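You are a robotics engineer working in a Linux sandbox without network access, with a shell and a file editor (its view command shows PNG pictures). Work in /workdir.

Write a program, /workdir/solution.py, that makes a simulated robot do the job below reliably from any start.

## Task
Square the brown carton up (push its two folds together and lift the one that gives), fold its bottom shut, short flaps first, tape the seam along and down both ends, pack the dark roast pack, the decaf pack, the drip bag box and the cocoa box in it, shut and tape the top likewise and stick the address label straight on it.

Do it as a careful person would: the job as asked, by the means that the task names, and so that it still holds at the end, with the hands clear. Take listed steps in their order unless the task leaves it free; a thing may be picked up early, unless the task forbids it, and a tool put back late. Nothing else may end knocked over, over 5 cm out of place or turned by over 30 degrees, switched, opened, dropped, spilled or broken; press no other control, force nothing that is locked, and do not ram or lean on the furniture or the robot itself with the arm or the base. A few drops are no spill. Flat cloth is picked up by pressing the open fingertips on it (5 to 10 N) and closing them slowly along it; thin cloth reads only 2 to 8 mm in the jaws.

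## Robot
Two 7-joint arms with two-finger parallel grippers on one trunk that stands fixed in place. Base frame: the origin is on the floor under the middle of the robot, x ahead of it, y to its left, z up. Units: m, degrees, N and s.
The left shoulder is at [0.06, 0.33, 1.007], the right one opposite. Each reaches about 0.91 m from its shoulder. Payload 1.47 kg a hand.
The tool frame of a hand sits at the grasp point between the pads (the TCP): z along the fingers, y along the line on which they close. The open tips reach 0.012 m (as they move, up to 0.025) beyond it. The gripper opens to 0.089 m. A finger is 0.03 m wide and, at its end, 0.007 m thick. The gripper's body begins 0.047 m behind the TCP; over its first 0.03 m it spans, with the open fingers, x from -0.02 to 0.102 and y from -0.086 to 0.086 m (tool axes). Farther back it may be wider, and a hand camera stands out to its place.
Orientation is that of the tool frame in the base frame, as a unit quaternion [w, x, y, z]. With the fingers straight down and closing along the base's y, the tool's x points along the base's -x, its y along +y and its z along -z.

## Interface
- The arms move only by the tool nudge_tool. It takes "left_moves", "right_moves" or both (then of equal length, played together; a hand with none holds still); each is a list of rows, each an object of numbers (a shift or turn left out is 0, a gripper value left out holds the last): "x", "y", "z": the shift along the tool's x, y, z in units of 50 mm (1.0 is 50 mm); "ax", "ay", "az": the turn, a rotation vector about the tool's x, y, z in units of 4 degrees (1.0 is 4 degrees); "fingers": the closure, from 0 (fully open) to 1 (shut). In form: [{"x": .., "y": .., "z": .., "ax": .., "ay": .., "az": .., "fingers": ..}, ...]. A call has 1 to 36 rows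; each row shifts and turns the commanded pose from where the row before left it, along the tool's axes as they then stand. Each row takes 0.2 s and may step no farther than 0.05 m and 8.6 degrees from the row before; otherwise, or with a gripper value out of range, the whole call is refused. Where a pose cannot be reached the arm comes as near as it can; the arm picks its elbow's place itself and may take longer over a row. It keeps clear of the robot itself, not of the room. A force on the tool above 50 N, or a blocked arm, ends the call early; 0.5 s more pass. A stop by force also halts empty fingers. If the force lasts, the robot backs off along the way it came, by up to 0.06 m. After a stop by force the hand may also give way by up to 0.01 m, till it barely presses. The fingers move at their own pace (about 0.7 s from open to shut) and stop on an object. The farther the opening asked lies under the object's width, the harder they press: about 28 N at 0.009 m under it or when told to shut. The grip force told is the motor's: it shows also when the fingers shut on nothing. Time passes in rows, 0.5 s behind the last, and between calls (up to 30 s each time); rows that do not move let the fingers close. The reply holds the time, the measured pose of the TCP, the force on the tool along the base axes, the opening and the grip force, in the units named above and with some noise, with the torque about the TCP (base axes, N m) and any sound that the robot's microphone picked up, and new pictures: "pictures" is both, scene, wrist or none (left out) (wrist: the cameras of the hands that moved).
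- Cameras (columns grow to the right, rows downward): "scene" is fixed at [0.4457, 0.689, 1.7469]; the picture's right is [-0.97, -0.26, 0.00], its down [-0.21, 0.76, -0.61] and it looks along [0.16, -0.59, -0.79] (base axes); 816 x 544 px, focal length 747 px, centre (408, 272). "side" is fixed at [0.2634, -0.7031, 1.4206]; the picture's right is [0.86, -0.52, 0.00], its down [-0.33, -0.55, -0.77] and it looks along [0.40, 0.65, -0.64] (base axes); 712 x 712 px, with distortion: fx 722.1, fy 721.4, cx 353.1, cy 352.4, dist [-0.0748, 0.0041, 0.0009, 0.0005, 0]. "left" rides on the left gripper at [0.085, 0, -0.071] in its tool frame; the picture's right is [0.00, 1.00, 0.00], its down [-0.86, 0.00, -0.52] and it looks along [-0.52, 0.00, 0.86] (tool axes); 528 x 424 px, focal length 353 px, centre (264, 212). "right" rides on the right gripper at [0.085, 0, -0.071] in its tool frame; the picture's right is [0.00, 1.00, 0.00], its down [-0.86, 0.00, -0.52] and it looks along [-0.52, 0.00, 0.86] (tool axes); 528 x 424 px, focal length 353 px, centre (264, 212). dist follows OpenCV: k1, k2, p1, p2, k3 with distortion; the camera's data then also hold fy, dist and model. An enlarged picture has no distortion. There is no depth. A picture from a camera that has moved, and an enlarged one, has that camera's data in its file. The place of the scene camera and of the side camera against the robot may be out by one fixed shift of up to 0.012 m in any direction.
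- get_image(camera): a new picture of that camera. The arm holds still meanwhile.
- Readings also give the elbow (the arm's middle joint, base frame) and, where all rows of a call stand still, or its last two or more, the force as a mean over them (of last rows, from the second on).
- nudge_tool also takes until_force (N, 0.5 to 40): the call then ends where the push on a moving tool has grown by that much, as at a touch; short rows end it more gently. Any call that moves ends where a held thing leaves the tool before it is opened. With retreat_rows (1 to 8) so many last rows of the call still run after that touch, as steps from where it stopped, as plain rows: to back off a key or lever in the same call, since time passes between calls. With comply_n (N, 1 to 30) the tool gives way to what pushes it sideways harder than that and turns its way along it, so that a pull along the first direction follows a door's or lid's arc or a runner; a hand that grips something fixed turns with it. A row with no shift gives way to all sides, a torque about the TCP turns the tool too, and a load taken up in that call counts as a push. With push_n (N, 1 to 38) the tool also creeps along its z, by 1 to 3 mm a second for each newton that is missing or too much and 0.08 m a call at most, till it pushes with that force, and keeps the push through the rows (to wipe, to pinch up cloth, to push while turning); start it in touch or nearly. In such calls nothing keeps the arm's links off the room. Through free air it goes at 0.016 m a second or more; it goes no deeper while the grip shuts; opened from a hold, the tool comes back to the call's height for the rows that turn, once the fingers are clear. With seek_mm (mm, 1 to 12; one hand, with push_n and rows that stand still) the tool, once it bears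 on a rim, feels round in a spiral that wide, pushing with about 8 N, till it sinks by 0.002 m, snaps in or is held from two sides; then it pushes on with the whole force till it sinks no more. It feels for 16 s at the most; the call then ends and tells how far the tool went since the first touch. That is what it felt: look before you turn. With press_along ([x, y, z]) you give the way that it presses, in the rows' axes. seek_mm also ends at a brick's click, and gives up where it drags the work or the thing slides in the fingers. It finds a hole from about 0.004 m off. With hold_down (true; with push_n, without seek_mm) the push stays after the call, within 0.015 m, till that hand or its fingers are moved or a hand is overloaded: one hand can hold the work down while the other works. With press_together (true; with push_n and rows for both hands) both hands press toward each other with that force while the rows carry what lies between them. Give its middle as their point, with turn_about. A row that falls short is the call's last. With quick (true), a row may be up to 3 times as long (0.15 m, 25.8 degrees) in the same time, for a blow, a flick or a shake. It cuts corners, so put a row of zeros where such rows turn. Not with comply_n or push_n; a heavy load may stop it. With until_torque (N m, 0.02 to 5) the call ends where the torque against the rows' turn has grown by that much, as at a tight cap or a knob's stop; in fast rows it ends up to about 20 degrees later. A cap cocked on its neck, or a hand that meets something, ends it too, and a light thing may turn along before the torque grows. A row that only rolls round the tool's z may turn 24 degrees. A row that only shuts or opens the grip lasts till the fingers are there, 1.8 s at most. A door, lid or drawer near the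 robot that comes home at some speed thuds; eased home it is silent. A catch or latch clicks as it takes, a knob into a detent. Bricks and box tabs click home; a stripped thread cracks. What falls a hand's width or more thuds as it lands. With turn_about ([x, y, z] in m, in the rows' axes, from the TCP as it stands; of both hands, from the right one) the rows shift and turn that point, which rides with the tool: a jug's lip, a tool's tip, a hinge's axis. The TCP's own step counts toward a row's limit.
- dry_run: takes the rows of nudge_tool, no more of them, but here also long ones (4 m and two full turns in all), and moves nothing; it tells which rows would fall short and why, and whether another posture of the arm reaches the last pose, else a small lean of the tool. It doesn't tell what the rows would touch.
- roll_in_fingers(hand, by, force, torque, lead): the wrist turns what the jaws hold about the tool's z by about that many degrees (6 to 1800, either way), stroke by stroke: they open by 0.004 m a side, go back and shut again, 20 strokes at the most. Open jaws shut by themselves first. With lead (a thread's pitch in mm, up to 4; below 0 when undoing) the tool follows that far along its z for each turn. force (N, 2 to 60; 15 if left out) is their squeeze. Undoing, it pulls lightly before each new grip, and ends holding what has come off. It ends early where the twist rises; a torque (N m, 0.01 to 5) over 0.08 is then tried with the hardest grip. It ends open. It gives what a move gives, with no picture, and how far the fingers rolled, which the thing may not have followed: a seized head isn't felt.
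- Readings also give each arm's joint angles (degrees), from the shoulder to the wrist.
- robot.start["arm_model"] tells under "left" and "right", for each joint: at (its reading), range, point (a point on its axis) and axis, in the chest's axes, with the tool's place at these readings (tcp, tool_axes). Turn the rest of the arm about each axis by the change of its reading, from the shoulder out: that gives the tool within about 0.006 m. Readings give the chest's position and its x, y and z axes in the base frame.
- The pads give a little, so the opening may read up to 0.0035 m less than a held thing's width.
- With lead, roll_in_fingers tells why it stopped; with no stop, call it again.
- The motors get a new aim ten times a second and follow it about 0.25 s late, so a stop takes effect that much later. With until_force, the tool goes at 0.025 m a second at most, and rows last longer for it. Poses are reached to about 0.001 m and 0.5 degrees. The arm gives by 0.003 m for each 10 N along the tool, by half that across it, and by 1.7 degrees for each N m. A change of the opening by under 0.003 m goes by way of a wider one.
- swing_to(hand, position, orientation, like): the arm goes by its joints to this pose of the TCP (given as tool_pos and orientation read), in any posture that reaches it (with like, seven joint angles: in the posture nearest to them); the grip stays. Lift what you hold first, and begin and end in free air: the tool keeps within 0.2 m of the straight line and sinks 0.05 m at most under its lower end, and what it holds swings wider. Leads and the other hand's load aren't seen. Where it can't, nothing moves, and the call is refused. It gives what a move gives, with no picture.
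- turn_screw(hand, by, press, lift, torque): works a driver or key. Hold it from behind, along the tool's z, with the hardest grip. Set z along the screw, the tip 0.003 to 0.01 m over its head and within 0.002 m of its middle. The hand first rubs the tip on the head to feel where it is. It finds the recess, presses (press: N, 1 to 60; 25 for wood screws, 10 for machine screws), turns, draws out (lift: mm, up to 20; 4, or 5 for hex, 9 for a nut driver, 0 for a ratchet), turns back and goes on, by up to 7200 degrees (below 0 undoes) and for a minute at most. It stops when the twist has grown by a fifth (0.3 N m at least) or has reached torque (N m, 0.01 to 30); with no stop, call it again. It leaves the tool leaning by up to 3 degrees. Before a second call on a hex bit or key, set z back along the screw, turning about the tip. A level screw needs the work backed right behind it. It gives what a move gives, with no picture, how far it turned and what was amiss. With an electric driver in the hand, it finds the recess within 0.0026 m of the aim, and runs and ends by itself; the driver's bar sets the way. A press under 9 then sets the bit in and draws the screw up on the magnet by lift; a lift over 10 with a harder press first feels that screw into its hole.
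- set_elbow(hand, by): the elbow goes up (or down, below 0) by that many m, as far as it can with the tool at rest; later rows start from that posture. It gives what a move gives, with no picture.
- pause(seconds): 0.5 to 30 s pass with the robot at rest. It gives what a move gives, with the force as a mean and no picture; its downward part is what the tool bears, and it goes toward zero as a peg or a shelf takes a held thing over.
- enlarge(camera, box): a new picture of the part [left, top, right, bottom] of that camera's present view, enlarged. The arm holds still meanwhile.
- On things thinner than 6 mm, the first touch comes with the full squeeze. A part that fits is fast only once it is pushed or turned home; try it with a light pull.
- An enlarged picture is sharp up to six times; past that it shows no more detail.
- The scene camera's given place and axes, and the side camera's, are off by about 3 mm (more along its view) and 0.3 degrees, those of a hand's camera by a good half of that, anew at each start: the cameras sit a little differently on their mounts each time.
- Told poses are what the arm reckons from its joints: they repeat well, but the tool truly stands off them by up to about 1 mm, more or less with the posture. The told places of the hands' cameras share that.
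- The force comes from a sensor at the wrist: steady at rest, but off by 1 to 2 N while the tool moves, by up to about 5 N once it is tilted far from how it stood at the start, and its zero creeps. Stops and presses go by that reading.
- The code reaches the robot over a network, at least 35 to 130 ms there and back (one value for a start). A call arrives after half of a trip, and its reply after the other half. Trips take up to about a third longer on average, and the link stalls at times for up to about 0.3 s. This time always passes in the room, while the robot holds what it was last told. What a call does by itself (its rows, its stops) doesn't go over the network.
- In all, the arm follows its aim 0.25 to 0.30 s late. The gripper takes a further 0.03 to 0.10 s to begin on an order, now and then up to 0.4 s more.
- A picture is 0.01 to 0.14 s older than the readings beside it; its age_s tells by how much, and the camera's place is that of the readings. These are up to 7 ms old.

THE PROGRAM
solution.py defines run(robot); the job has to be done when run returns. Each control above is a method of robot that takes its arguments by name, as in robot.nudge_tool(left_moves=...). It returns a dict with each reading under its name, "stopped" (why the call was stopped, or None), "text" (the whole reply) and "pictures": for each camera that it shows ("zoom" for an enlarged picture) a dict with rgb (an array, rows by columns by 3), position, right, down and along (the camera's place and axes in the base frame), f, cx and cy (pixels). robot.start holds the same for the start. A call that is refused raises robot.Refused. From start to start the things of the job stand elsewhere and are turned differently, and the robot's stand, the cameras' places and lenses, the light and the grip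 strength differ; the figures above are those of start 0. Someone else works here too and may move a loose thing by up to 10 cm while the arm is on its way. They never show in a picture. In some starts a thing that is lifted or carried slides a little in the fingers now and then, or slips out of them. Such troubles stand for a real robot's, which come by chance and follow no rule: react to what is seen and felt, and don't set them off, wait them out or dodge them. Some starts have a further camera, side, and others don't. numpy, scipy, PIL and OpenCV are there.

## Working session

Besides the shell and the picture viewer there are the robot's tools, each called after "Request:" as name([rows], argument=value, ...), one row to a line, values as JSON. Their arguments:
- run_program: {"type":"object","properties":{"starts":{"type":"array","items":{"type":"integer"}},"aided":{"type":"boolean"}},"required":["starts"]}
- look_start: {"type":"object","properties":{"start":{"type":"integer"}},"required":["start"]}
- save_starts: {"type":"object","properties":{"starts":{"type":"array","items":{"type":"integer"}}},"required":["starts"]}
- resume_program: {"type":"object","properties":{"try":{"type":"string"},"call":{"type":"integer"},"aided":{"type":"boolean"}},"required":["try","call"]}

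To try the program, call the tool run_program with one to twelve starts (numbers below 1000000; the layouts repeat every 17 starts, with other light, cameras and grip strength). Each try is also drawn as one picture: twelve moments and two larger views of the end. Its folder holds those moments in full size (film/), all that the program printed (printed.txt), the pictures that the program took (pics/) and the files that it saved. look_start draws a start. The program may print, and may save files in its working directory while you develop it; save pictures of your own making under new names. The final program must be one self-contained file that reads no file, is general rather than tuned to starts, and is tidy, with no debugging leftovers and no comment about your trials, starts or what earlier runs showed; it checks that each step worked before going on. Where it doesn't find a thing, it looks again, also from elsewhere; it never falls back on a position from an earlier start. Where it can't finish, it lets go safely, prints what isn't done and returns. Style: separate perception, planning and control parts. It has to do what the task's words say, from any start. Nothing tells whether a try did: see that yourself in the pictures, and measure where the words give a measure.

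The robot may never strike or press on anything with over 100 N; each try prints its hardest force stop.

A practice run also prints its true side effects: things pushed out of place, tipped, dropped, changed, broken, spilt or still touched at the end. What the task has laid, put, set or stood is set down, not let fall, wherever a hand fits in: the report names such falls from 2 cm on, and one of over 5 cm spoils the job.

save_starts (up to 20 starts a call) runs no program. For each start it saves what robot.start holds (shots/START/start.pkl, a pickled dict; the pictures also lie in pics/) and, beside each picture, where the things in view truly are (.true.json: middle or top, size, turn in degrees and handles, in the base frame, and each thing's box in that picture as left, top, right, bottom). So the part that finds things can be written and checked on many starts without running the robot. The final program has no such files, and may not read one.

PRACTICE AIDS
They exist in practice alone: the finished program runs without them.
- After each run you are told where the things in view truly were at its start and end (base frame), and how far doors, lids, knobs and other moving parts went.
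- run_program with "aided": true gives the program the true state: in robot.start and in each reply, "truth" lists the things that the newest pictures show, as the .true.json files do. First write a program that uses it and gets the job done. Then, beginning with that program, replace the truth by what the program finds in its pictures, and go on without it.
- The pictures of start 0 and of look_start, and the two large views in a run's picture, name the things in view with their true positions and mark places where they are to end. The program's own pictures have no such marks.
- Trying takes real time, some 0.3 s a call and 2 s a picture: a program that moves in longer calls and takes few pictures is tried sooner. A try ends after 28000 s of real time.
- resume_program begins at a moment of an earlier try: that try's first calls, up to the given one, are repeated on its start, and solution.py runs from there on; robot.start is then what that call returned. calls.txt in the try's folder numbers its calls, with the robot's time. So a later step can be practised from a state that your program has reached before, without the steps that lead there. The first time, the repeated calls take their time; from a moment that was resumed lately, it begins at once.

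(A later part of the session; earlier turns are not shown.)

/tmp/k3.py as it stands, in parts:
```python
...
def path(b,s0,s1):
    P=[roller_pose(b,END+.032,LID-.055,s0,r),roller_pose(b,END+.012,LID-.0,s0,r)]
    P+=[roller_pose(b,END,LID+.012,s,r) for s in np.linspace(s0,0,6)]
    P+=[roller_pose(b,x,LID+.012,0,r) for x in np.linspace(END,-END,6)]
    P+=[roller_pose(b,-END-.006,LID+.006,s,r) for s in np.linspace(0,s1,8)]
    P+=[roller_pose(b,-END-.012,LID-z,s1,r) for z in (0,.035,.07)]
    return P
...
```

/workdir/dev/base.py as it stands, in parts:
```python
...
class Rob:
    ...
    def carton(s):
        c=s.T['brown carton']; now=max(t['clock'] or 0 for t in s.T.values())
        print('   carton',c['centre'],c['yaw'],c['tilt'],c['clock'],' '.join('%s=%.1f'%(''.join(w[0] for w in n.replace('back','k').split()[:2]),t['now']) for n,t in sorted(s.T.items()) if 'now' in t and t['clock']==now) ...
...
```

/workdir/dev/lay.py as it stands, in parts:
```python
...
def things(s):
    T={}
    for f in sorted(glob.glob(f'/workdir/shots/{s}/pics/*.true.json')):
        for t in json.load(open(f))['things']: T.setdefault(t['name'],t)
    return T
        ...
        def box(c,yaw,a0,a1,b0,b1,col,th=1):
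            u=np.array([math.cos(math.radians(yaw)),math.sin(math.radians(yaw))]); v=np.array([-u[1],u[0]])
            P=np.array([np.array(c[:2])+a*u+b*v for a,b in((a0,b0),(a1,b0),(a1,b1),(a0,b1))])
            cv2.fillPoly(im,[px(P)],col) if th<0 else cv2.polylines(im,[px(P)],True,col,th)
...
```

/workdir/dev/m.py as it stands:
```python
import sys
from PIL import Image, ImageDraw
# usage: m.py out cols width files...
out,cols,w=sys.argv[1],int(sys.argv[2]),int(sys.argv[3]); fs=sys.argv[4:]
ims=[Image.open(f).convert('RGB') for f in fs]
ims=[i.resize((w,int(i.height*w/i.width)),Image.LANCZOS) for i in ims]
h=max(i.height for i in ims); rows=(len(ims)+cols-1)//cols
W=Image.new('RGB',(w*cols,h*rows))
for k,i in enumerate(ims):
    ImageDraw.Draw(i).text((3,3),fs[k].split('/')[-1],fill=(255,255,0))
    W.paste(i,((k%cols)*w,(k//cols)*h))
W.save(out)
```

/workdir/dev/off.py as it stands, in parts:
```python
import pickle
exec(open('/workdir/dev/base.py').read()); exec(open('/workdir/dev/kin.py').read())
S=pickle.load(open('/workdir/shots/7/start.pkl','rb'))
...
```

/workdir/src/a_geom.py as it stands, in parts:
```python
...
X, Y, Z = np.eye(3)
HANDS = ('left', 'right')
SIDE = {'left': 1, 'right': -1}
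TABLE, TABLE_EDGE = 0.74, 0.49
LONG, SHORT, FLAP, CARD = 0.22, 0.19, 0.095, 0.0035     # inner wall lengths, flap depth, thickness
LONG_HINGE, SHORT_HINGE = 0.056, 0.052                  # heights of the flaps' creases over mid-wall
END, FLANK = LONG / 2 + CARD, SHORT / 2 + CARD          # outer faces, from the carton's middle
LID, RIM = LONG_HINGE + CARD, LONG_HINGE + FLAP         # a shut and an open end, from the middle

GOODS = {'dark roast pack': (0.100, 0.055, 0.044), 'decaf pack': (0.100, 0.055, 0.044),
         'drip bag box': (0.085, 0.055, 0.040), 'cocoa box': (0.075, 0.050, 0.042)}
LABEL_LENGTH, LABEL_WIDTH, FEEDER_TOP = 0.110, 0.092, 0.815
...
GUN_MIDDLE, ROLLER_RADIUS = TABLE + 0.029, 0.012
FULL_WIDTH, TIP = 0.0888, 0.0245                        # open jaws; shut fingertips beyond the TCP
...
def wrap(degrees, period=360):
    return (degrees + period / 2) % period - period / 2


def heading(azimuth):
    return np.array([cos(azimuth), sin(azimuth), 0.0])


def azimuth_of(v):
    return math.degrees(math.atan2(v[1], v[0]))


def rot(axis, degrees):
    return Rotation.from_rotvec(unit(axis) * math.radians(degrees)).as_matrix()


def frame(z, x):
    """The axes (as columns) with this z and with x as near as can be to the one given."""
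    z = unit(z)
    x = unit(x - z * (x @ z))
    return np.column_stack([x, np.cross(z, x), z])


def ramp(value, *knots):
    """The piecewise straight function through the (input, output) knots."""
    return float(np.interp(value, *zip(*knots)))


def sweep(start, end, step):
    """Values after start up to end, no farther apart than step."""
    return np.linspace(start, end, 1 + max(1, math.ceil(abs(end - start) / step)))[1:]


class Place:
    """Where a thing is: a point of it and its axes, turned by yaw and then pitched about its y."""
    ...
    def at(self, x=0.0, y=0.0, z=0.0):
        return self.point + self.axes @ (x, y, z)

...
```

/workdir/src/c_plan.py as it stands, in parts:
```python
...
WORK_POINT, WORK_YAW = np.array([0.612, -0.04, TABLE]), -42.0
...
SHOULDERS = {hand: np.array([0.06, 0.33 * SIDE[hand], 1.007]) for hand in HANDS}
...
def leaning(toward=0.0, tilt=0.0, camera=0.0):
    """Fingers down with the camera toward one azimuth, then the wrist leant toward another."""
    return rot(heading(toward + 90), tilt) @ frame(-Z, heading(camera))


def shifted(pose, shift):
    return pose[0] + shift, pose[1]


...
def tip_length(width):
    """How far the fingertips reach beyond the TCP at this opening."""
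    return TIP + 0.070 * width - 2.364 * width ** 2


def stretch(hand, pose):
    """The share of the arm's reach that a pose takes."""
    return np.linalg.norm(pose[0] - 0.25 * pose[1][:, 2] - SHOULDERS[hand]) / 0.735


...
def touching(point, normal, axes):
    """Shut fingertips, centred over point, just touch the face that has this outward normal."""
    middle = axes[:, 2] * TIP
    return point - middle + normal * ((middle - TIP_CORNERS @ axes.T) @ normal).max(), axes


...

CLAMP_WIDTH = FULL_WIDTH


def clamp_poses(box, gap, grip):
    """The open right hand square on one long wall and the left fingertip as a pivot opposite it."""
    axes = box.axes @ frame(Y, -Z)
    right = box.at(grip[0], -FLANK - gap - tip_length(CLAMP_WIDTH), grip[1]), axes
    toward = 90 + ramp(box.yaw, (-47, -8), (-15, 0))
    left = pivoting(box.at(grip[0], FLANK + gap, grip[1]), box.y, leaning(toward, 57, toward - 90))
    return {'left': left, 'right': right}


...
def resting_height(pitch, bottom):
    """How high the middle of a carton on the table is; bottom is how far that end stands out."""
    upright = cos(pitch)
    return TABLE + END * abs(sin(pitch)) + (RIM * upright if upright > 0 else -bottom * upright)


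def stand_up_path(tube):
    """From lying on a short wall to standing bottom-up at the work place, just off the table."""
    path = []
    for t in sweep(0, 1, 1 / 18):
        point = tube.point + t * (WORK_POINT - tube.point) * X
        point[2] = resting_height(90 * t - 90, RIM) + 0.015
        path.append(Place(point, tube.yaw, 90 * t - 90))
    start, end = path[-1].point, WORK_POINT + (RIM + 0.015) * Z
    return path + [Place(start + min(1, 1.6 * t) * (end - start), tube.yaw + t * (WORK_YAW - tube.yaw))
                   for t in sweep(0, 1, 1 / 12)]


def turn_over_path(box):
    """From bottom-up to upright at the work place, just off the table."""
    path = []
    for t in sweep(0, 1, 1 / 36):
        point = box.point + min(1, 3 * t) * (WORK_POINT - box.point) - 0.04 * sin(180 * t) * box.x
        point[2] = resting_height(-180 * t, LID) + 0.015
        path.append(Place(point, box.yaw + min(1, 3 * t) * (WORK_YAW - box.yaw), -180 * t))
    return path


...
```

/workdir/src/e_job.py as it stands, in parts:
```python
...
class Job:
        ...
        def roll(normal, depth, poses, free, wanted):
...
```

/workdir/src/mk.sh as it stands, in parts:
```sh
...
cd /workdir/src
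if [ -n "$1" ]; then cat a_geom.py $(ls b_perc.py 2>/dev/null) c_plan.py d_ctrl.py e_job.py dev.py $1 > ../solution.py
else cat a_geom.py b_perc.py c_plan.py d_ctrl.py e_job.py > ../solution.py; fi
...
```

Request:
resume_program(try="045_start7", call=124, aided=true)

```text
start 7: the program ran to its end; ended at 296 s after 15 calls; force stops 0; side effects: none; picture: runs/046_start7/film.png
truly, at the start (base frame, m): brown carton middle [0.655, 0.1, 0.742], turned -90.0 degrees; dark roast pack middle [0.588, 0.28, 0.762], turned -95.0 degrees; brown carton inside top [0.605, 0.099, 0.838], turned -90.0 degrees; decaf pack middle [0.587, -0.27, 0.762], turned -26.0 degrees; drip bag box middle [0.876, 0.254, 0.76], turned -134.0 degrees; cocoa box middle [0.754, -0.317, 0.761], turned -1.0 degrees; address label middle [0.636, 0.43, 0.815], turned -94.0 degrees; brown carton back bottom flap middle [0.551, -0.091, 0.752], turned to 0.0 degrees (shut 90.0, open 0.0); brown carton right bottom flap middle [0.555, -0.106, 0.745], turned to -0.0 degrees (shut 90.0, open 0.0); brown carton back wall middle [0.655, -0.09, 0.752], turned to 178.0 degrees (shut 90.0, open 0.0); brown carton right wall middle [0.655, -0.106, 0.745], turned to 2.0 degrees (shut 90.0, open 0.0); brown carton front bottom flap middle [0.551, 0.099, 0.742], turned to 0.0 degrees (shut 90.0, open 0.0); brown carton left bottom flap middle [0.555, 0.114, 0.749], turned to 0.0 degrees (shut 90.0, open 0.0); brown carton left wall middle [0.654, 0.115, 0.749], turned to 2.0 degrees (shut 90.0, open 0.0); brown carton back top flap middle [0.759, -0.09, 0.752], turned to 0.0 degrees (shut 90.0, open 0.0); brown carton right top flap middle [0.755, -0.105, 0.745], turned to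 -0.0 degrees (shut 90.0, open 0.0)
truly, at the end (base frame, m): brown carton middle [0.677, 0.033, 0.797], turned -42.0 degrees; dark roast pack middle [0.588, 0.28, 0.762], turned -95.0 degrees; brown carton inside top [0.612, -0.039, 0.748], turned -42.0 degrees; decaf pack middle [0.587, -0.27, 0.762], turned -26.0 degrees; drip bag box middle [0.876, 0.254, 0.76], turned -134.0 degrees; cocoa box middle [0.754, -0.317, 0.761], turned -1.0 degrees; address label middle [0.636, 0.43, 0.815], turned -94.0 degrees; brown carton back top flap middle [0.551, -0.115, 0.901], turned to -0.8 degrees (shut 90.0, open 0.0); brown carton left top flap middle [0.531, 0.034, 0.897], turned to 0.0 degrees (shut 90.0, open 0.0); brown carton back wall middle [0.552, -0.115, 0.797], turned to 91.7 degrees (shut 90.0, open 0.0); brown carton right top flap middle [0.698, -0.115, 0.897], turned to 0.1 degrees (shut 90.0, open 0.0); brown carton front top flap middle [0.676, 0.032, 0.901], turned to 1.5 degrees (shut 90.0, open 0.0); label feeder middle [0.664, 0.429, 0.777], turned -94.0 degrees; brown carton left wall middle [0.531, 0.034, 0.797], turned to 88.3 degrees (shut 90.0, open 0.0); brown carton right wall middle [0.698, -0.115, 0.797], turned to 88.3 degrees (shut 90.0, open 0.0); red tape gun middle [0.681, -0.436, 0.769], turned -2.0 degrees
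truly, parts that move: brown carton back bottom flap turns from 90 (shut) to 0 (open) degrees: 0 at the start, 0 to 90.3 on the way, 90 at the end; brown carton right bottom flap turns from 90 (shut) to 0 (open) degrees: -0 at the start, -0 to 90 on the way, 89.8 at the end; brown carton back wall turns from 90 (shut) to 0 (open) degrees: 178 at the start, 91.6 to 178 on the way, 91.7 at the end; brown carton right wall turns from 90 (shut) to 0 (open) degrees: 2 at the start, 2 to 88.4 on the way, 88.3 at the end; brown carton front bottom flap turns from 90 (shut) to 0 (open) degrees: 0 at the start, 0 to 90.2 on the way, 90.1 at the end; brown carton left bottom flap turns from 90 (shut) to 0 (open) degrees: 0 at the start, 0 to 90 on the way, 89.8 at the end; brown carton left wall turns from 90 (shut) to 0 (open) degrees: 2 at the start, 2 to 88.4 on the way, 88.3 at the end; brown carton back top flap turns from 90 (shut) to 0 (open) degrees: 0 at the start, -0.8 to 1.8 on the way, -0.8 at the end
4 28 891] y137 t90 kb=90 fb=90 lb=90 rb=90 rw=88
      true box [ 0.626 -0.041  0.891] -43.0 [('back wall', [0.558, -0.11, 0.891], 91.7), ('right wall', [0.544, 0.035, 0.891], 88.3), ('left wall', [0.708, -0.118, 0.891], 88.3)]
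2 t269.6/222 l[726 68 880] F[-0.5 -0.2 -0.2] w0 q[-1 60 14 56 48 73 -19] | r[536 -137 871] F[0.8 -0.2 0.1] w89 q[5 20 -1 147 136 80 9] 
       C[694 28 891] y137 t90 kb=90 fb=90 lb=90 rb=90 rw=88
3 t271.0/224 l[713 54 879] F[-0.2 -0.3 -0.2] w0 q[-0 57 14 62 49 70 -20] | r[550 -123 871] F[1.0 -0.4 0.0] w89 q[6 22 0 144 138 80 9] 
4 t271.8/226 l[711 52 878] F[2.5 1.9 -0.8] w0 q[-0 56 14 64 49 69 -21] | r[552 -121 871] F[-1.4 -3.1 1.4] w89 q[6 22 1 144 138 79 9] 
       C[695 29 891] y137 t90 kb=90 fb=90 lb=90 rb=90 rw=88
5 t272.6/227 l[711 54 879] F[6.6 6.2 -1.5] w0 q[-0 55 14 65 49 68 -21] | r[554 -120 871] F[-6.5 -6.9 3.5] w89 q[6 22 1 143 138 79 9] 
       C[696 32 892] y137 t90 kb=90 fb=90 lb=90 rb=90 rw=88
6 t280.5/243 l[694 57 853] F[6.0 6.3 -1.0] w0 q[-1 53 15 72 50 65 -25] | r[540 -119 843] F[-5.2 -6.0 -0.4] w90 q[19 28 -12 144 141 87 -165] 
       C[675 38 823] y-41 t90 kb=90 fb=90 lb=90 rb=90 rw=88
7 t281.3/245 l[695 56 843] F[5.7 5.9 -1.5] w0 q[-1 55 15 71 50 64 -25] | r[542 -120 833] F[-4.3 -6.1 -0.7] w90 q[19 30 -13 144 141 89 -170] 
       C[677 36 813] y-41 t90 kb=90 fb=90 lb=90 rb=90 rw=88
8 t282.9/248 l[695 56 827] F[5.7 6.5 0.7] w0 q[-1 56 15 71 50 64 -26] | r[542 -120 818] F[-5.9 -6.2 2.8] w90 q[19 33 -12 142 141 90 -172] 
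       C[678 36 797] y-41 t90 kb=90 fb=90 lb=90 rb=90 rw=88
9 t284.3/250 l[699 59 826] F[-0.3 0.0 -0.5] w0 q[-1 58 15 68 50 66 -26] | r[535 -127 818] F[1.1 -0.3 0.0] w89 q[19 33 -13 144 140 92 -172] 
       C[677 33 797] y-42 t90 kb=90 fb=90 lb=90 rb=90 rw=88
10 t286.5/252 l[679 148 904] F[-0.1 -0.4 -0.2] w0 q[-10 45 14 77 49 75 -27] | r[512 -153 918] F[1.0 -0.4 -0.2] w89 q[18 8 -17 154 133 79 -165] 
11 t289.7/256 l[449 298 1079] F[-0.2 -0.1 0.1] w0 q[-12 -34 14 135 8 59 -2] | r[450 -301 1079] F[0.4 0.1 0.0] w89 q[-25 -37 23 135 17 60 -10] 
12 pic scene C[677 33 797] y-42 t90 kb=90 fb=90 lb=90 rb=90 rw=88
      true box [ 0.6145 -0.041   0.797 ] -42.0 [('back wall', [0.552, -0.115, 0.797], 91.7), ('right wall', [0.698, -0.115, 0.797], 88.3), ('left wall', [0.531, 0.034, 0.797], 88.3)]
13 t292.8/261 l[607 101 1111] F[-0.8 -0.2 0.5] w0 q[12 12 -6 92 53 75 -96] 
14 pic left C[677 33 797] y-42 t90 kb=90 fb=90 lb=90 rb=90 rw=88
15 t295.8/264 l[450 301 1080] F[-0.4 0.5 0.4] w0 q[-9 -34 11 135 7 58 -1]
```

```bash
cd /workdir; ls runs/046_start7/pics; python3 dev/m.py /tmp/m.png 2 700 $(ls runs/046_start7/pics/*.png | tail -2); tail -2 runs/046_start7/calls.txt
```

```text
160_scene.json
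160_scene.png
172_scene.json
172_scene.png
174_left.json
174_left.png
138 292.8 s get_image
139 295.8 s nudge_tool
```

View /tmp/m.png

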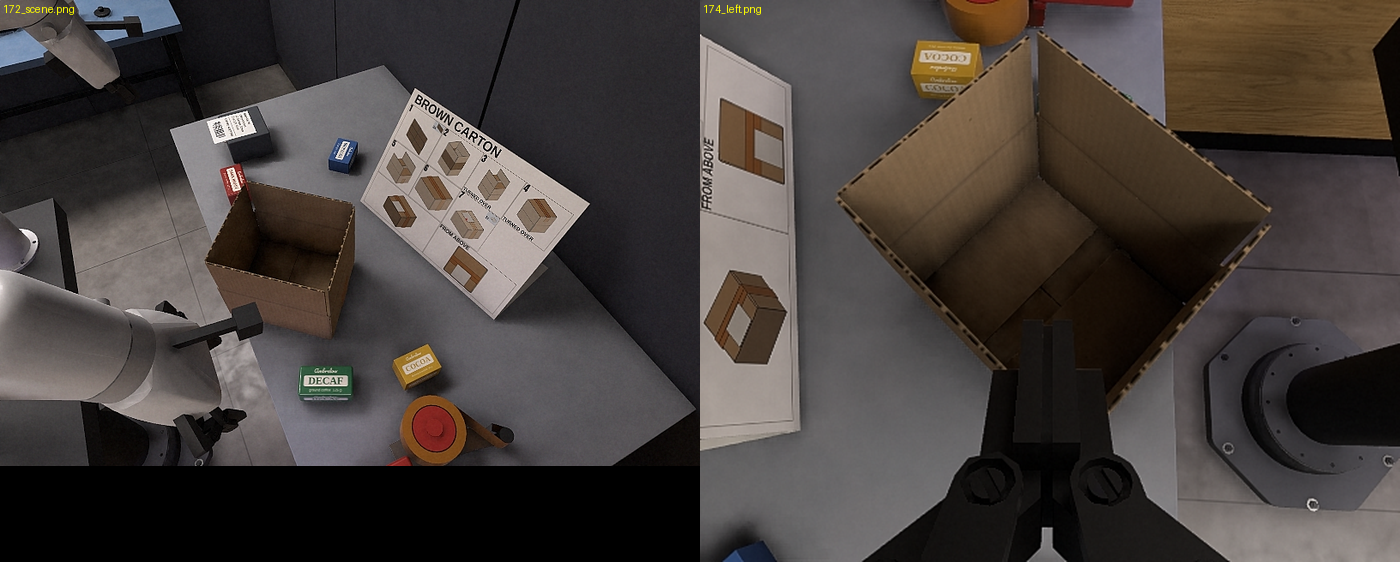

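```bash
cd /workdir; python3 dev/lay.py; python3 - <<'EOF'
import sys; sys.path.insert(0,'dev')
from lay import *
for s in range(17):
    T=things(s); print(s,' '.join('%s(%.2f,%.2f,%d)'%(n.split()[0][:4]+n.split()[1][:1] if ' ' in n else n[:4],*T[n]['centre'][:2],T[n]['yaw']) for n in ('brown carton','dark roast pack','drip bag box','decaf pack','cocoa box','label feeder','address label','red tape gun','leaflet') if n in T))
T=things(0); print({n:T[n]['size'] for n in T if 'size' in T[n] and 'carton' not in n})
EOF
```

```text
0 browc(0.65,-0.06,-100) darkr(0.55,0.25,-173) dripb(0.67,0.13,-173) decap(0.60,-0.40,-12) cocob(0.79,-0.38,-6) addrl(0.65,0.25,-86)
1 browc(0.68,0.04,-90) darkr(0.59,0.39,-69) dripb(0.54,0.26,-33) decap(0.58,-0.33,-2) cocob(0.69,-0.32,-1) labef(0.71,0.34,-90) addrl(0.68,0.34,-90)
2 browc(0.68,-0.01,-90) darkr(0.54,0.24,-98) dripb(0.71,0.16,-3) decap(0.58,-0.38,-2) cocob(0.74,-0.37,-12) addrl(0.68,0.28,-90)
3 browc(0.65,0.02,-88) darkr(0.57,0.27,-90) dripb(0.71,0.21,-176) decap(0.60,-0.32,-10) cocob(0.77,-0.33,-153) addrl(0.64,0.33,-90)
4 browc(0.69,0.09,-105) darkr(0.62,0.40,-149) dripb(0.69,0.27,-3) decap(0.56,-0.26,10) cocob(0.76,-0.27,-11) addrl(0.76,0.41,-120)
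5 browc(0.64,-0.08,-97) darkr(0.54,0.22,-98) dripb(0.80,0.07,0) decap(0.59,-0.42,-7) cocob(0.70,-0.44,-1) labef(0.71,0.27,-86) addrl(0.68,0.27,-86)
6 browc(0.68,-0.07,-90) darkr(0.55,0.09,17) dripb(0.71,0.11,-3) decap(0.58,-0.43,-2) cocob(0.71,-0.43,2) labef(0.71,0.23,-90) addrl(0.68,0.23,-90) redt(0.69,-0.56,10)
7 browc(0.66,0.10,-90) darkr(0.59,0.28,-95) dripb(0.88,0.25,-134) decap(0.59,-0.27,-26) cocob(0.75,-0.32,-1) addrl(0.64,0.43,-94)
8 browc(0.66,0.14,-84) darkr(0.59,0.35,-29) dripb(0.71,0.32,3) decap(0.58,-0.20,21) cocob(0.71,-0.26,83) addrl(0.73,0.47,-120)
9 browc(0.68,0.04,-90) darkr(0.56,0.35,164) dripb(0.64,0.20,-113) decap(0.58,-0.33,-2) cocob(0.73,-0.31,-87) addrl(0.68,0.34,-90)
10 browc(0.67,0.03,-88) darkr(0.59,0.24,144) dripb(0.71,0.19,-174) decap(0.59,-0.32,-1) cocob(0.71,-0.32,-16) addrl(0.80,0.33,-75)
11 browc(0.67,-0.00,-90) darkr(0.70,0.17,-173) dripb(0.56,0.19,24) decap(0.59,-0.35,3) cocob(0.75,-0.38,13) labef(0.71,0.30,-70) addrl(0.69,0.29,-70)
12 browc(0.64,-0.01,-83) darkr(0.65,0.27,-136) dripb(0.89,0.17,95) decap(0.64,-0.36,1) cocob(0.75,-0.35,110) addrl(0.77,0.30,-86) redt(0.75,-0.52,-13)
13 browc(0.68,0.04,-90) darkr(0.54,0.23,117) dripb(0.59,0.36,-90) decap(0.58,-0.33,-2) cocob(0.71,-0.33,2) labef(0.71,0.34,-90) addrl(0.68,0.34,-90) redt(0.69,-0.46,10)
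14 browc(0.68,-0.07,-99) darkr(0.58,0.13,-53) dripb(0.73,0.12,1) decap(0.60,-0.43,10) cocob(0.75,-0.43,143) labef(0.76,0.26,-118) addrl(0.74,0.27,-118)
15 browc(0.65,0.04,-91) darkr(0.57,0.21,-4) dripb(0.60,0.36,147) decap(0.58,-0.32,175) cocob(0.76,-0.34,-10) addrl(0.79,0.30,-75)
16 browc(0.68,-0.04,-94) darkr(0.61,0.31,-143) dripb(0.73,0.15,110) decap(0.64,-0.40,-14) cocob(0.86,-0.32,-26) addrl(0.73,0.31,-97)
{'dark roast pack': [0.1, 0.055, 0.044], 'decaf pack': [0.1, 0.055, 0.044], 'drip bag box': [0.085, 0.055, 0.04], 'cocoa box': [0.075, 0.05, 0.042], 'address label': [0.092, 0.11, 0.0]}
```

View /workdir/v/a.png

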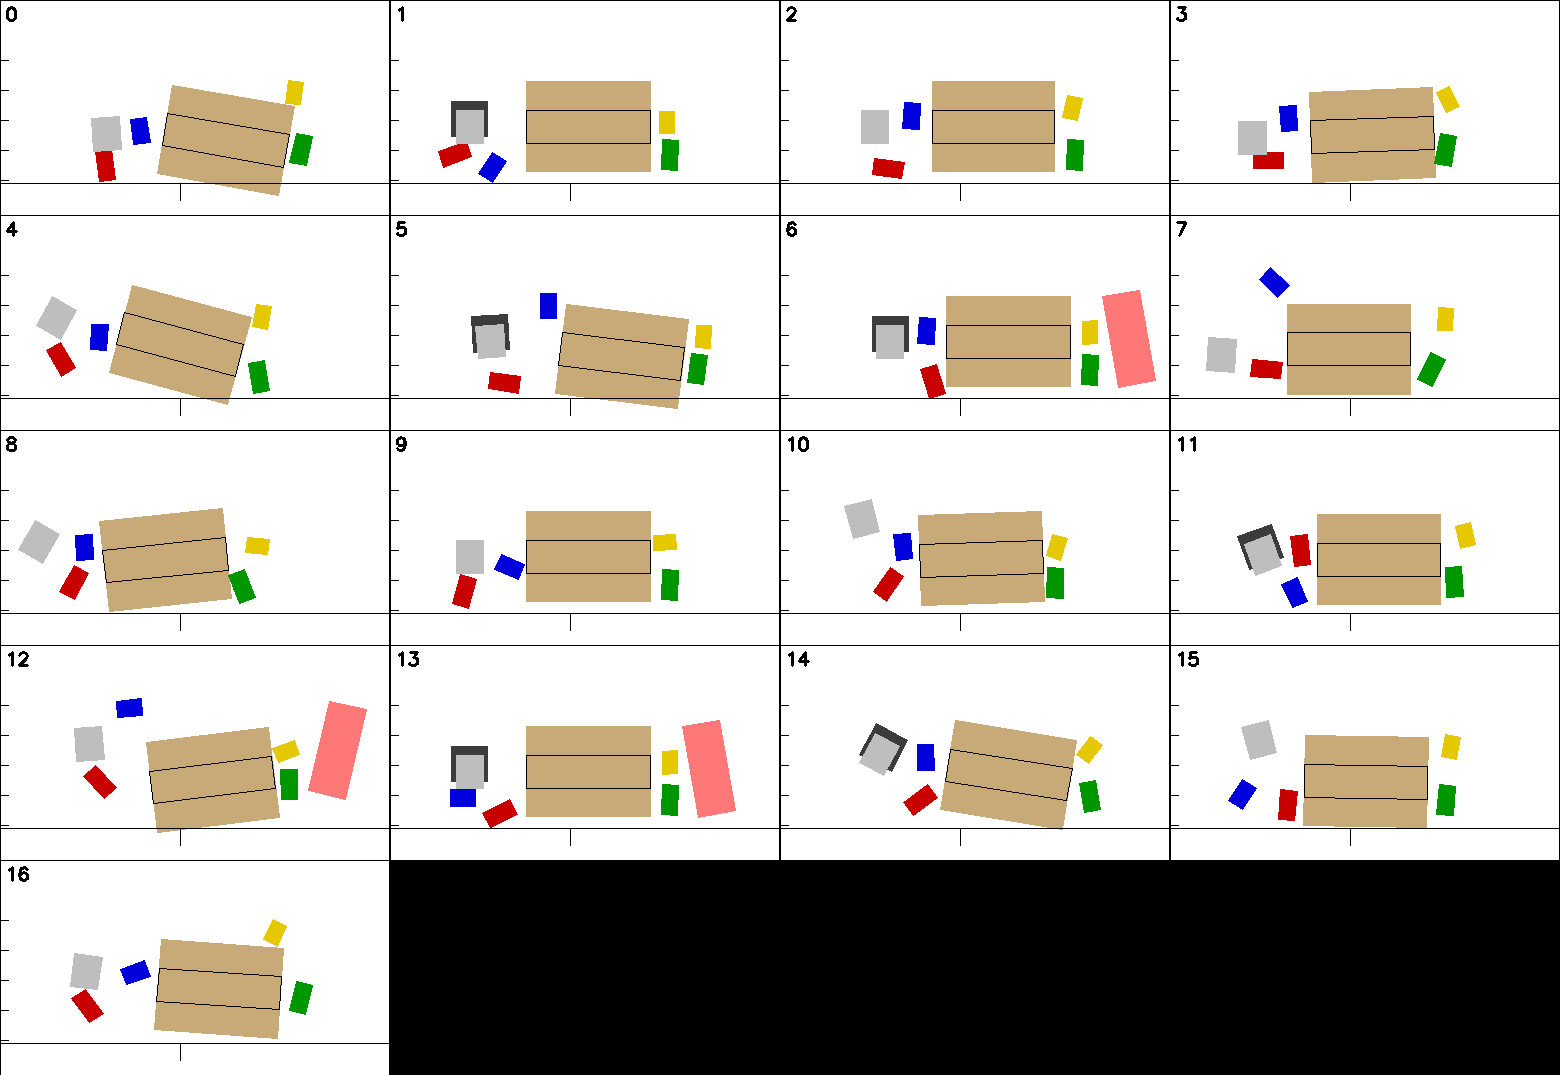

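```bash
cd /workdir/src
python3 - <<'EOF'
s=open('a_geom.py').read()
s=s.replace("LID, RIM = LONG_HINGE + CARD, LONG_HINGE + FLAP ","LID, RIM = LONG_HINGE + CARD / 2, LONG_HINGE + FLAP ")
s+='''

class Block(Place):
    """A box round a place, of this length, width and height."""

    def __init__(self, point, yaw, size):
        super().__init__(point, yaw)
        self.size = np.array(size, float)
        self.top = self.point[2] + self.size[2] / 2

    @classmethod
    def standing(cls, point, yaw, size):
        return cls((point[0], point[1], TABLE + size[2] / 2), yaw, size)

    def moved(self, shift):
        return Block(self.point + shift, self.yaw, self.size)

    def corners(self):
        return self.point + (SIGNS * self.size / 2) @ self.axes.T

    def outline(self):
        """Points round its foot."""
        edges = np.concatenate([np.linspace(a, b, 8, endpoint=False) for a, b in zip(RING, np.roll(RING, 1, 0))])
        return self.point * (1, 1, 0) + (edges * self.size / 2) @ self.axes.T + (TABLE + 0.003) * Z

    def distance(self, points):
        """How far the nearest of the points stays from it."""
        return float((np.abs((points - self.point) @ self.axes) - self.size / 2).max(-1).min())

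    def clearance(self, other):
        return min(self.distance(other.outline()), other.distance(self.outline()))
'''
s=s.replace("HANDS = ('left', 'right')","SIGNS = np.array([[i, j, k] for i in (-1, 1) for j in (-1, 1) for k in (-1, 1)])\nRING = np.array([[-1, -1, 0], [1, -1, 0], [1, 1, 0], [-1, 1, 0]])\nHANDS = ('left', 'right')")
open('a_geom.py','w').write(s)

s=open('c_plan.py').read()
s=s.replace("    axes = box.axes @ frame(Y, -Z)\n    right =","    axes = box.axes @ rot(Y, CLAMP_ROLL) @ frame(Y, -Z)\n    right =")
s=s.replace("CLAMP_WIDTH = FULL_WIDTH\n","CLAMP_WIDTH, CLAMP_ROLL = FULL_WIDTH, 15\n")
s=s.replace("resting_height(90 * t - 90, RIM) + 0.015","resting_height(90 * t - 90, RIM) + ramp(t, (0, 0.015), (0.3, 0.03), (1, 0.055))")
s=s.replace("WORK_POINT + (RIM + 0.015) * Z\n","WORK_POINT + (RIM + 0.055) * Z\n")
s=s.replace("resting_height(-180 * t, LID) + 0.015","resting_height(-180 * t, LID) + ramp(t, (0, 0.02), (0.1, 0.05))")
s+='''

# The goods: where they may lie, how they are slid aside and how they are picked up

BACK_OF_TABLE = Block.standing((1.08, 0.0), 0, (0.4, 2.0, 0.4))      # where the leaflet stands


def hand_points(pose, width):
    """Points all over a hand."""
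    half = width / 2
    parts = [((-0.037, -0.052, -0.19), (0.037, 0.052, -0.047)), ((-0.058, -0.03, -0.12), (0.108, 0.03, -0.066)),
             ((-0.018, -0.055 - 0.36 * width, -0.09), (0.018, 0.055 + 0.36 * width, -0.05))]
    for side in (-1, 1):
        parts += [((-0.016, side * half, -0.012), (0.016, side * (half + 0.013), tip_length(width))),
                  ((-0.018, side * half, -0.05), (0.018, side * (half + 0.024), -0.012))]
    points = np.concatenate([np.stack(np.meshgrid(*np.linspace(low, high, 5).T), -1).reshape(-1, 3) for low, high in parts])
    return pose[0] + points @ pose[1].T


def fits(hand, pose, width, obstacles, margin=0.005):
    """The arm reaches the pose, its wrist is not wound up, and the hand touches nothing."""
    outward = azimuth_of(pose[0] - SHOULDERS[hand])
    if stretch(hand, pose) > 0.97 or abs(wrap(azimuth_of(pose[1][:, 0]) - outward)) > 135:
        return False
    points = hand_points(pose, width)
    return all(block.distance(points) > margin for block in obstacles)


def hand_for(block):
    return 'left' if block.point[1] > WORK_POINT[1] else 'right'


def carton_block(box):
    return Block.standing(box.point, box.yaw, (2 * END, 2 * FLANK, box.point[2] + RIM - TABLE))


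def feeder_block(label):
    return Block.standing(label.at(0.028), label.yaw, (0.12, 0.12, FEEDER_TOP - TABLE))


def label_block(label):
    return Block.standing(label.point, label.yaw, (LABEL_LENGTH, LABEL_WIDTH, FEEDER_TOP + 0.003 - TABLE))


def gun_blocks(gun):
    return [Block.standing(gun.at(-0.12, -0.026), gun.yaw, (0.14, 0.025, 0.045)),
            Block.standing(gun.at(0.032, -0.008), gun.yaw, (0.175, 0.126, 0.058))]


def work_room(flat):
    """The parts of the table that must be free while the carton is squared up and turned."""
    work = Place(WORK_POINT, WORK_YAW)
    return [Block.standing(flat.point, flat.yaw, (0.06, LONG + SHORT + 0.10, 0.1)),
            Block.standing(work.point, work.yaw, (2 * END + 0.08, 2 * FLANK + 0.08, 0.1)),
            Block.standing(work.at(0, -0.2), work.yaw, (0.21, 0.3, 0.1))]


GOOD_GRIP_OFFSET, GOOD_GRIP_DEPTH, GOOD_GRIP_PLAY = 0.016, 0.008, 0.016


def good_grasp(good, camera):
    """The hand over the good, with its camera toward one end: the hand's back then clears the carton."""
    point = good.point + GOOD_GRIP_OFFSET * heading(camera) + (good.size[2] / 2 - GOOD_GRIP_DEPTH) * Z
    return point, leaning(camera=camera)


def find_grasp(hand, good, obstacles):
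    """A free grasp from which the good can be lifted straight up, or None."""
    if any(good.clearance(block) < 0.002 for block in obstacles if block.top > good.top + 0.02):
        return None
    outward = azimuth_of(good.point - SHOULDERS[hand])
    for camera in sorted((good.yaw, good.yaw + 180), key=lambda azimuth: abs(wrap(azimuth - outward))):
        if fits(hand, good_grasp(good, camera), good.size[1] + GOOD_GRIP_PLAY, obstacles + [BACK_OF_TABLE]):
            return good_grasp(good, camera)
    return None


def find_slide(hand, good, in_the_way, obstacles, acceptable):
    """The shortest slide over the table to an acceptable place: the pose of shut fingertips on
    the good's top and their shift, or None."""
    inward, away = azimuth_of(SHOULDERS[hand] - good.point), azimuth_of(good.point - WORK_POINT)
    presses = [touching(good.at(z=good.size[2] / 2), Z, leaning(toward, tilt, inward + 180))
               for toward, tilt in ((inward, 0), (inward, 20), (inward, 38), (away, 30))]
    presses = [pose for pose in presses if fits(hand, pose, 0, obstacles)]
    near = [(block, min(0.008, good.clearance(block) - 0.001)) for block in in_the_way]
    directions = list(range(0, 360, 15))
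    for length in sweep(0.01, 0.3, 0.01):
        found = []
        for direction in directions[:]:
            shift = length * heading(direction)
            there = good.moved(shift)
            if any(there.clearance(block) < least for block, least in near):
                directions.remove(direction)
            elif (there.outline()[:, 0].min() > TABLE_EDGE + 0.012 and abs(there.point[1]) < 0.5
                  and acceptable(there) and acceptable(good.moved(shift * (1 + 0.012 / length)))):
                found += [(min(there.clearance(block) for block in obstacles), pose, shift * (1 + 0.008 / length))
                          for pose in presses if fits(hand, shifted(pose, shift), 0, obstacles)][:1]
        if found:
            return max(found, key=lambda option: option[0])[1:]
    return None


def stack_pose(box, hand, good, below):
    """Where a hand sets a good down: each hand has one end of the carton, and its camera points
    to the other end."""
    floor = box.point[2] - SHORT_HINGE + CARD / 2 + below
    point = box.at(-SIDE[hand] * 0.054)
    return good_grasp(Block((*point[:2], floor + good.size[2] / 2), box.yaw, good.size), box.yaw + 90 - 90 * SIDE[hand])
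'''
open('c_plan.py','w').write(s)
EOF
cat > /tmp/stage.py <<'EOF'
import sys,time; sys.path.insert(0,'/workdir/dev')
from lay import things
for f in ('a_geom','c_plan'): exec(open(f'/workdir/src/{f}.py').read())
GUN={0:(.72,-.52,0),1:(.69,-.46,10),2:(.69,-.51,10),3:(.69,-.48,0),4:(.7,-.45,0),5:(.69,-.57,10),7:(.679,-.435,-2),8:(.7,-.43,0),9:(.69,-.46,10),10:(.69,-.47,10),11:(.69,-.52,10),14:(.69,-.58,10),15:(.7,-.49,0),16:(.72,-.53,0)}
ims=[]
for s in range(17):
    T=things(s); t0=time.time()
    c=T['brown carton']; u=heading(c['yaw']); flat=Block.standing(np.array(c['centre'])+0.095*u,c['yaw']+90,(0.302,0.414,0.008))
    goods={n:Block.standing(T[n]['centre'],T[n]['yaw'],z) for n,z in GOODS.items()}
    label=Place(T['address label']['centre'],T['address label']['yaw']+90)
    g=(*T['red tape gun']['centre'][:2],T['red tape gun']['yaw']) if 'red tape gun' in T else GUN[s]; p=Place([g[0],g[1],GUN_MIDDLE],g[2]); gun=Place(p.at(0.0355,0.0085),g[2])
    fixed=[feeder_block(label)]+gun_blocks(gun); room=work_room(flat); future=carton_block(Place(WORK_POINT+LID*Z,WORK_YAW))
    im=np.full((230,390,3),255,np.uint8); px=lambda P:np.c_[(0.6-P[:,1])*300,(1.1-P[:,0])*300].round().astype(np.int32)
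    def draw(b,col,th=1):
        P=px(b.outline()); cv2.fillPoly(im,[P],col) if th<0 else cv2.polylines(im,[P],True,col,th)
    draw(flat,(200,170,120),-1); [draw(b,(90,90,90),-1) for b in fixed]; draw(label_block(label),(200,200,200),-1); [draw(b,(0,0,0)) for b in room+[future]]
    COL=dict(zip(GOODS,((200,0,0),(0,150,0),(0,0,220),(230,200,0)))); [draw(b,COL[n]) for n,b in goods.items()]
    out=[]
    for rep in range(2):
      for n in GOODS:
        good=goods[n]; h=hand_for(good); others=[b for m,b in goods.items() if m!=n]
        ok=lambda b:all(b.clearance(r)>0 for r in room) and b.point[0]<0.81
        if all(good.clearance(r)>0 for r in room): continue
        r=find_slide(h,good,others+fixed+[flat],others+fixed+[label_block(label)],ok)
        if r is None: out.append(n[:4]+' NONE'); continue
        goods[n]=good.moved(r[1]); out.append('%s %s'%(n[:4],(r[1][:2]*100).round().astype(int)))
    [draw(b,COL[n],-1) for n,b in goods.items()]
    out.append('||')
    for n in GOODS:
        good=goods.pop(n); h=hand_for(good); others=list(goods.values()); obs=others+fixed+[label_block(label),future]
        if find_grasp(h,good,obs) is None:
            r=find_slide(h,good,others+fixed+[future],obs,lambda b:find_grasp(h,b,obs) is not None)
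            if r is None: out.append(n[:4]+' NONE'); continue
            out.append('%s %s'%(n[:4],(r[1][:2]*100).round().astype(int))); draw(good.moved(r[1]),COL[n],2)
    print(s,'%.1fs'%(time.time()-t0),' '.join(out))
    cv2.line(im,(0,183),(390,183),(0,0,0)); cv2.putText(im,str(s),(5,20),0,.6,(0,0,0),2); ims.append(im[:215])
ims+=[ims[0]*0]*3
cv2.imwrite('/workdir/v/a.png',np.vstack([np.hstack(ims[i:i+4]) for i in range(0,20,4)])[:,:,::-1])
EOF
python3 /tmp/stage.py
```

```text
0 0.6s deca [-3 -3] drip [4 1] || dark NONE drip [ 1 -4] coco [-6  2]
1 0.2s coco [ 1 -3] || dark [-3 -1] coco [-1  4]
2 0.2s drip [2 1] coco [2 2] || drip [-1 -4] coco [-2  2]
3 0.2s deca [-3 -2] drip [ 1 -2] || dark [-2 -2] coco [-3  1]
4 0.2s deca [ 4 -4] drip [-2  2] || coco [-3  0]
5 0.3s deca [-2 -3] || drip [-8  5] coco [-1  2]
6 0.6s dark [ 3 11] drip [2 1] coco [-2 -1] || dark [-3  1] drip NONE coco [0 3]
7 0.3s deca [ 3 -3] || drip [-11   0] coco [-1  3]
8 0.3s deca [ 3 -9] drip [ 2 -1] ||
9 0.1s drip [-3  1] coco [3 0] ||
10 0.2s drip [ 4 -1] coco [5 0] || drip [-2 -2] coco [-2  2]
11 0.3s dark [3 3] deca [-3 -1] || dark [ 0 -4] drip [-1  3] coco [-1  3]
12 0.3s deca [-1 -4] || drip [-15   0]
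13 0.3s coco [-2 -1] || drip [-4  4] coco [0 3]
14 0.6s dark [4 7] deca [-1 -2] drip [3 1] || dark [-3  1] drip [-15   9] coco [0 3]
15 0.1s deca [-2 -2] || coco [-2  1]
16 0.4s deca [-2 -1] drip [ 2 -1] || dark [-3  0] coco [-12   0]
```

```bash
cd /workdir/src; python3 - <<'EOF'
s=open('c_plan.py').read()
s=s.replace("GOOD_GRIP_OFFSET, GOOD_GRIP_DEPTH, GOOD_GRIP_PLAY = 0.016, 0.008, 0.016","STACK_GRIP, STACK_GAP = 0.040, 0.004      # from the carton's middle: a packing hand, a good's inner end\nGOOD_GRIP_DEPTH, GOOD_GRIP_PLAY = 0.008, 0.016")
s=s.replace("    point = good.point + GOOD_GRIP_OFFSET * heading(camera) +","    offset = good.size[0] / 2 + STACK_GAP - STACK_GRIP\n    point = good.point + offset * heading(camera) +")
s=s.replace("box.at(-SIDE[hand] * 0.054)","box.at(-SIDE[hand] * (good.size[0] / 2 + STACK_GAP))")
s=s.replace("stretch(hand, pose) > 0.97","stretch(hand, pose) > 0.985")
s=s.replace("there.outline()[:, 0].min() > TABLE_EDGE + 0.012","there.outline()[:, 0].min() > TABLE_EDGE + 0.002")
open('c_plan.py','w').write(s)
EOF
python3 /tmp/stage.py
```

```text
0 0.4s deca [-3 -3] drip [4 1] || dark [0 8] drip [ 2 -3] coco [-4  2]
1 0.2s coco [ 1 -3] || dark [-3 -1] coco [-1  4]
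2 0.2s drip [2 1] coco [2 2] || drip [ 0 -4]
3 0.3s deca [-3 -2] drip [ 1 -2] || dark [-1 -2] coco [-1  2]
4 0.2s deca [ 4 -4] drip [-2  2] || coco [-1  3]
5 0.3s deca [-2 -3] || drip [-7  4] coco [-1  2]
6 0.6s dark [ 3 11] drip [2 1] coco [-2 -1] || dark [-3  1] drip NONE coco [0 3]
7 0.4s deca [ 3 -3] || drip [-10  -3] coco [0 3]
8 0.3s deca [ 3 -9] drip [ 2 -1] ||
9 0.1s drip [-3  1] coco [3 0] ||
10 0.1s drip [ 4 -1] coco [5 0] ||
11 0.3s dark [3 3] deca [-3 -1] || dark [ 1 -4] drip [-2  2] coco [0 3]
12 0.3s deca [-1 -4] || drip [-14   0]
13 0.3s coco [-2 -1] || drip [-3  5] coco [0 3]
14 0.2s dark [4 7] deca [-1 -2] drip [3 1] || drip [-2 -2]
15 0.2s deca [-2 -2] || coco [-1  3]
16 0.5s deca [-2 -1] drip [ 2 -1] || dark [-3  0] coco [-10   3]
```

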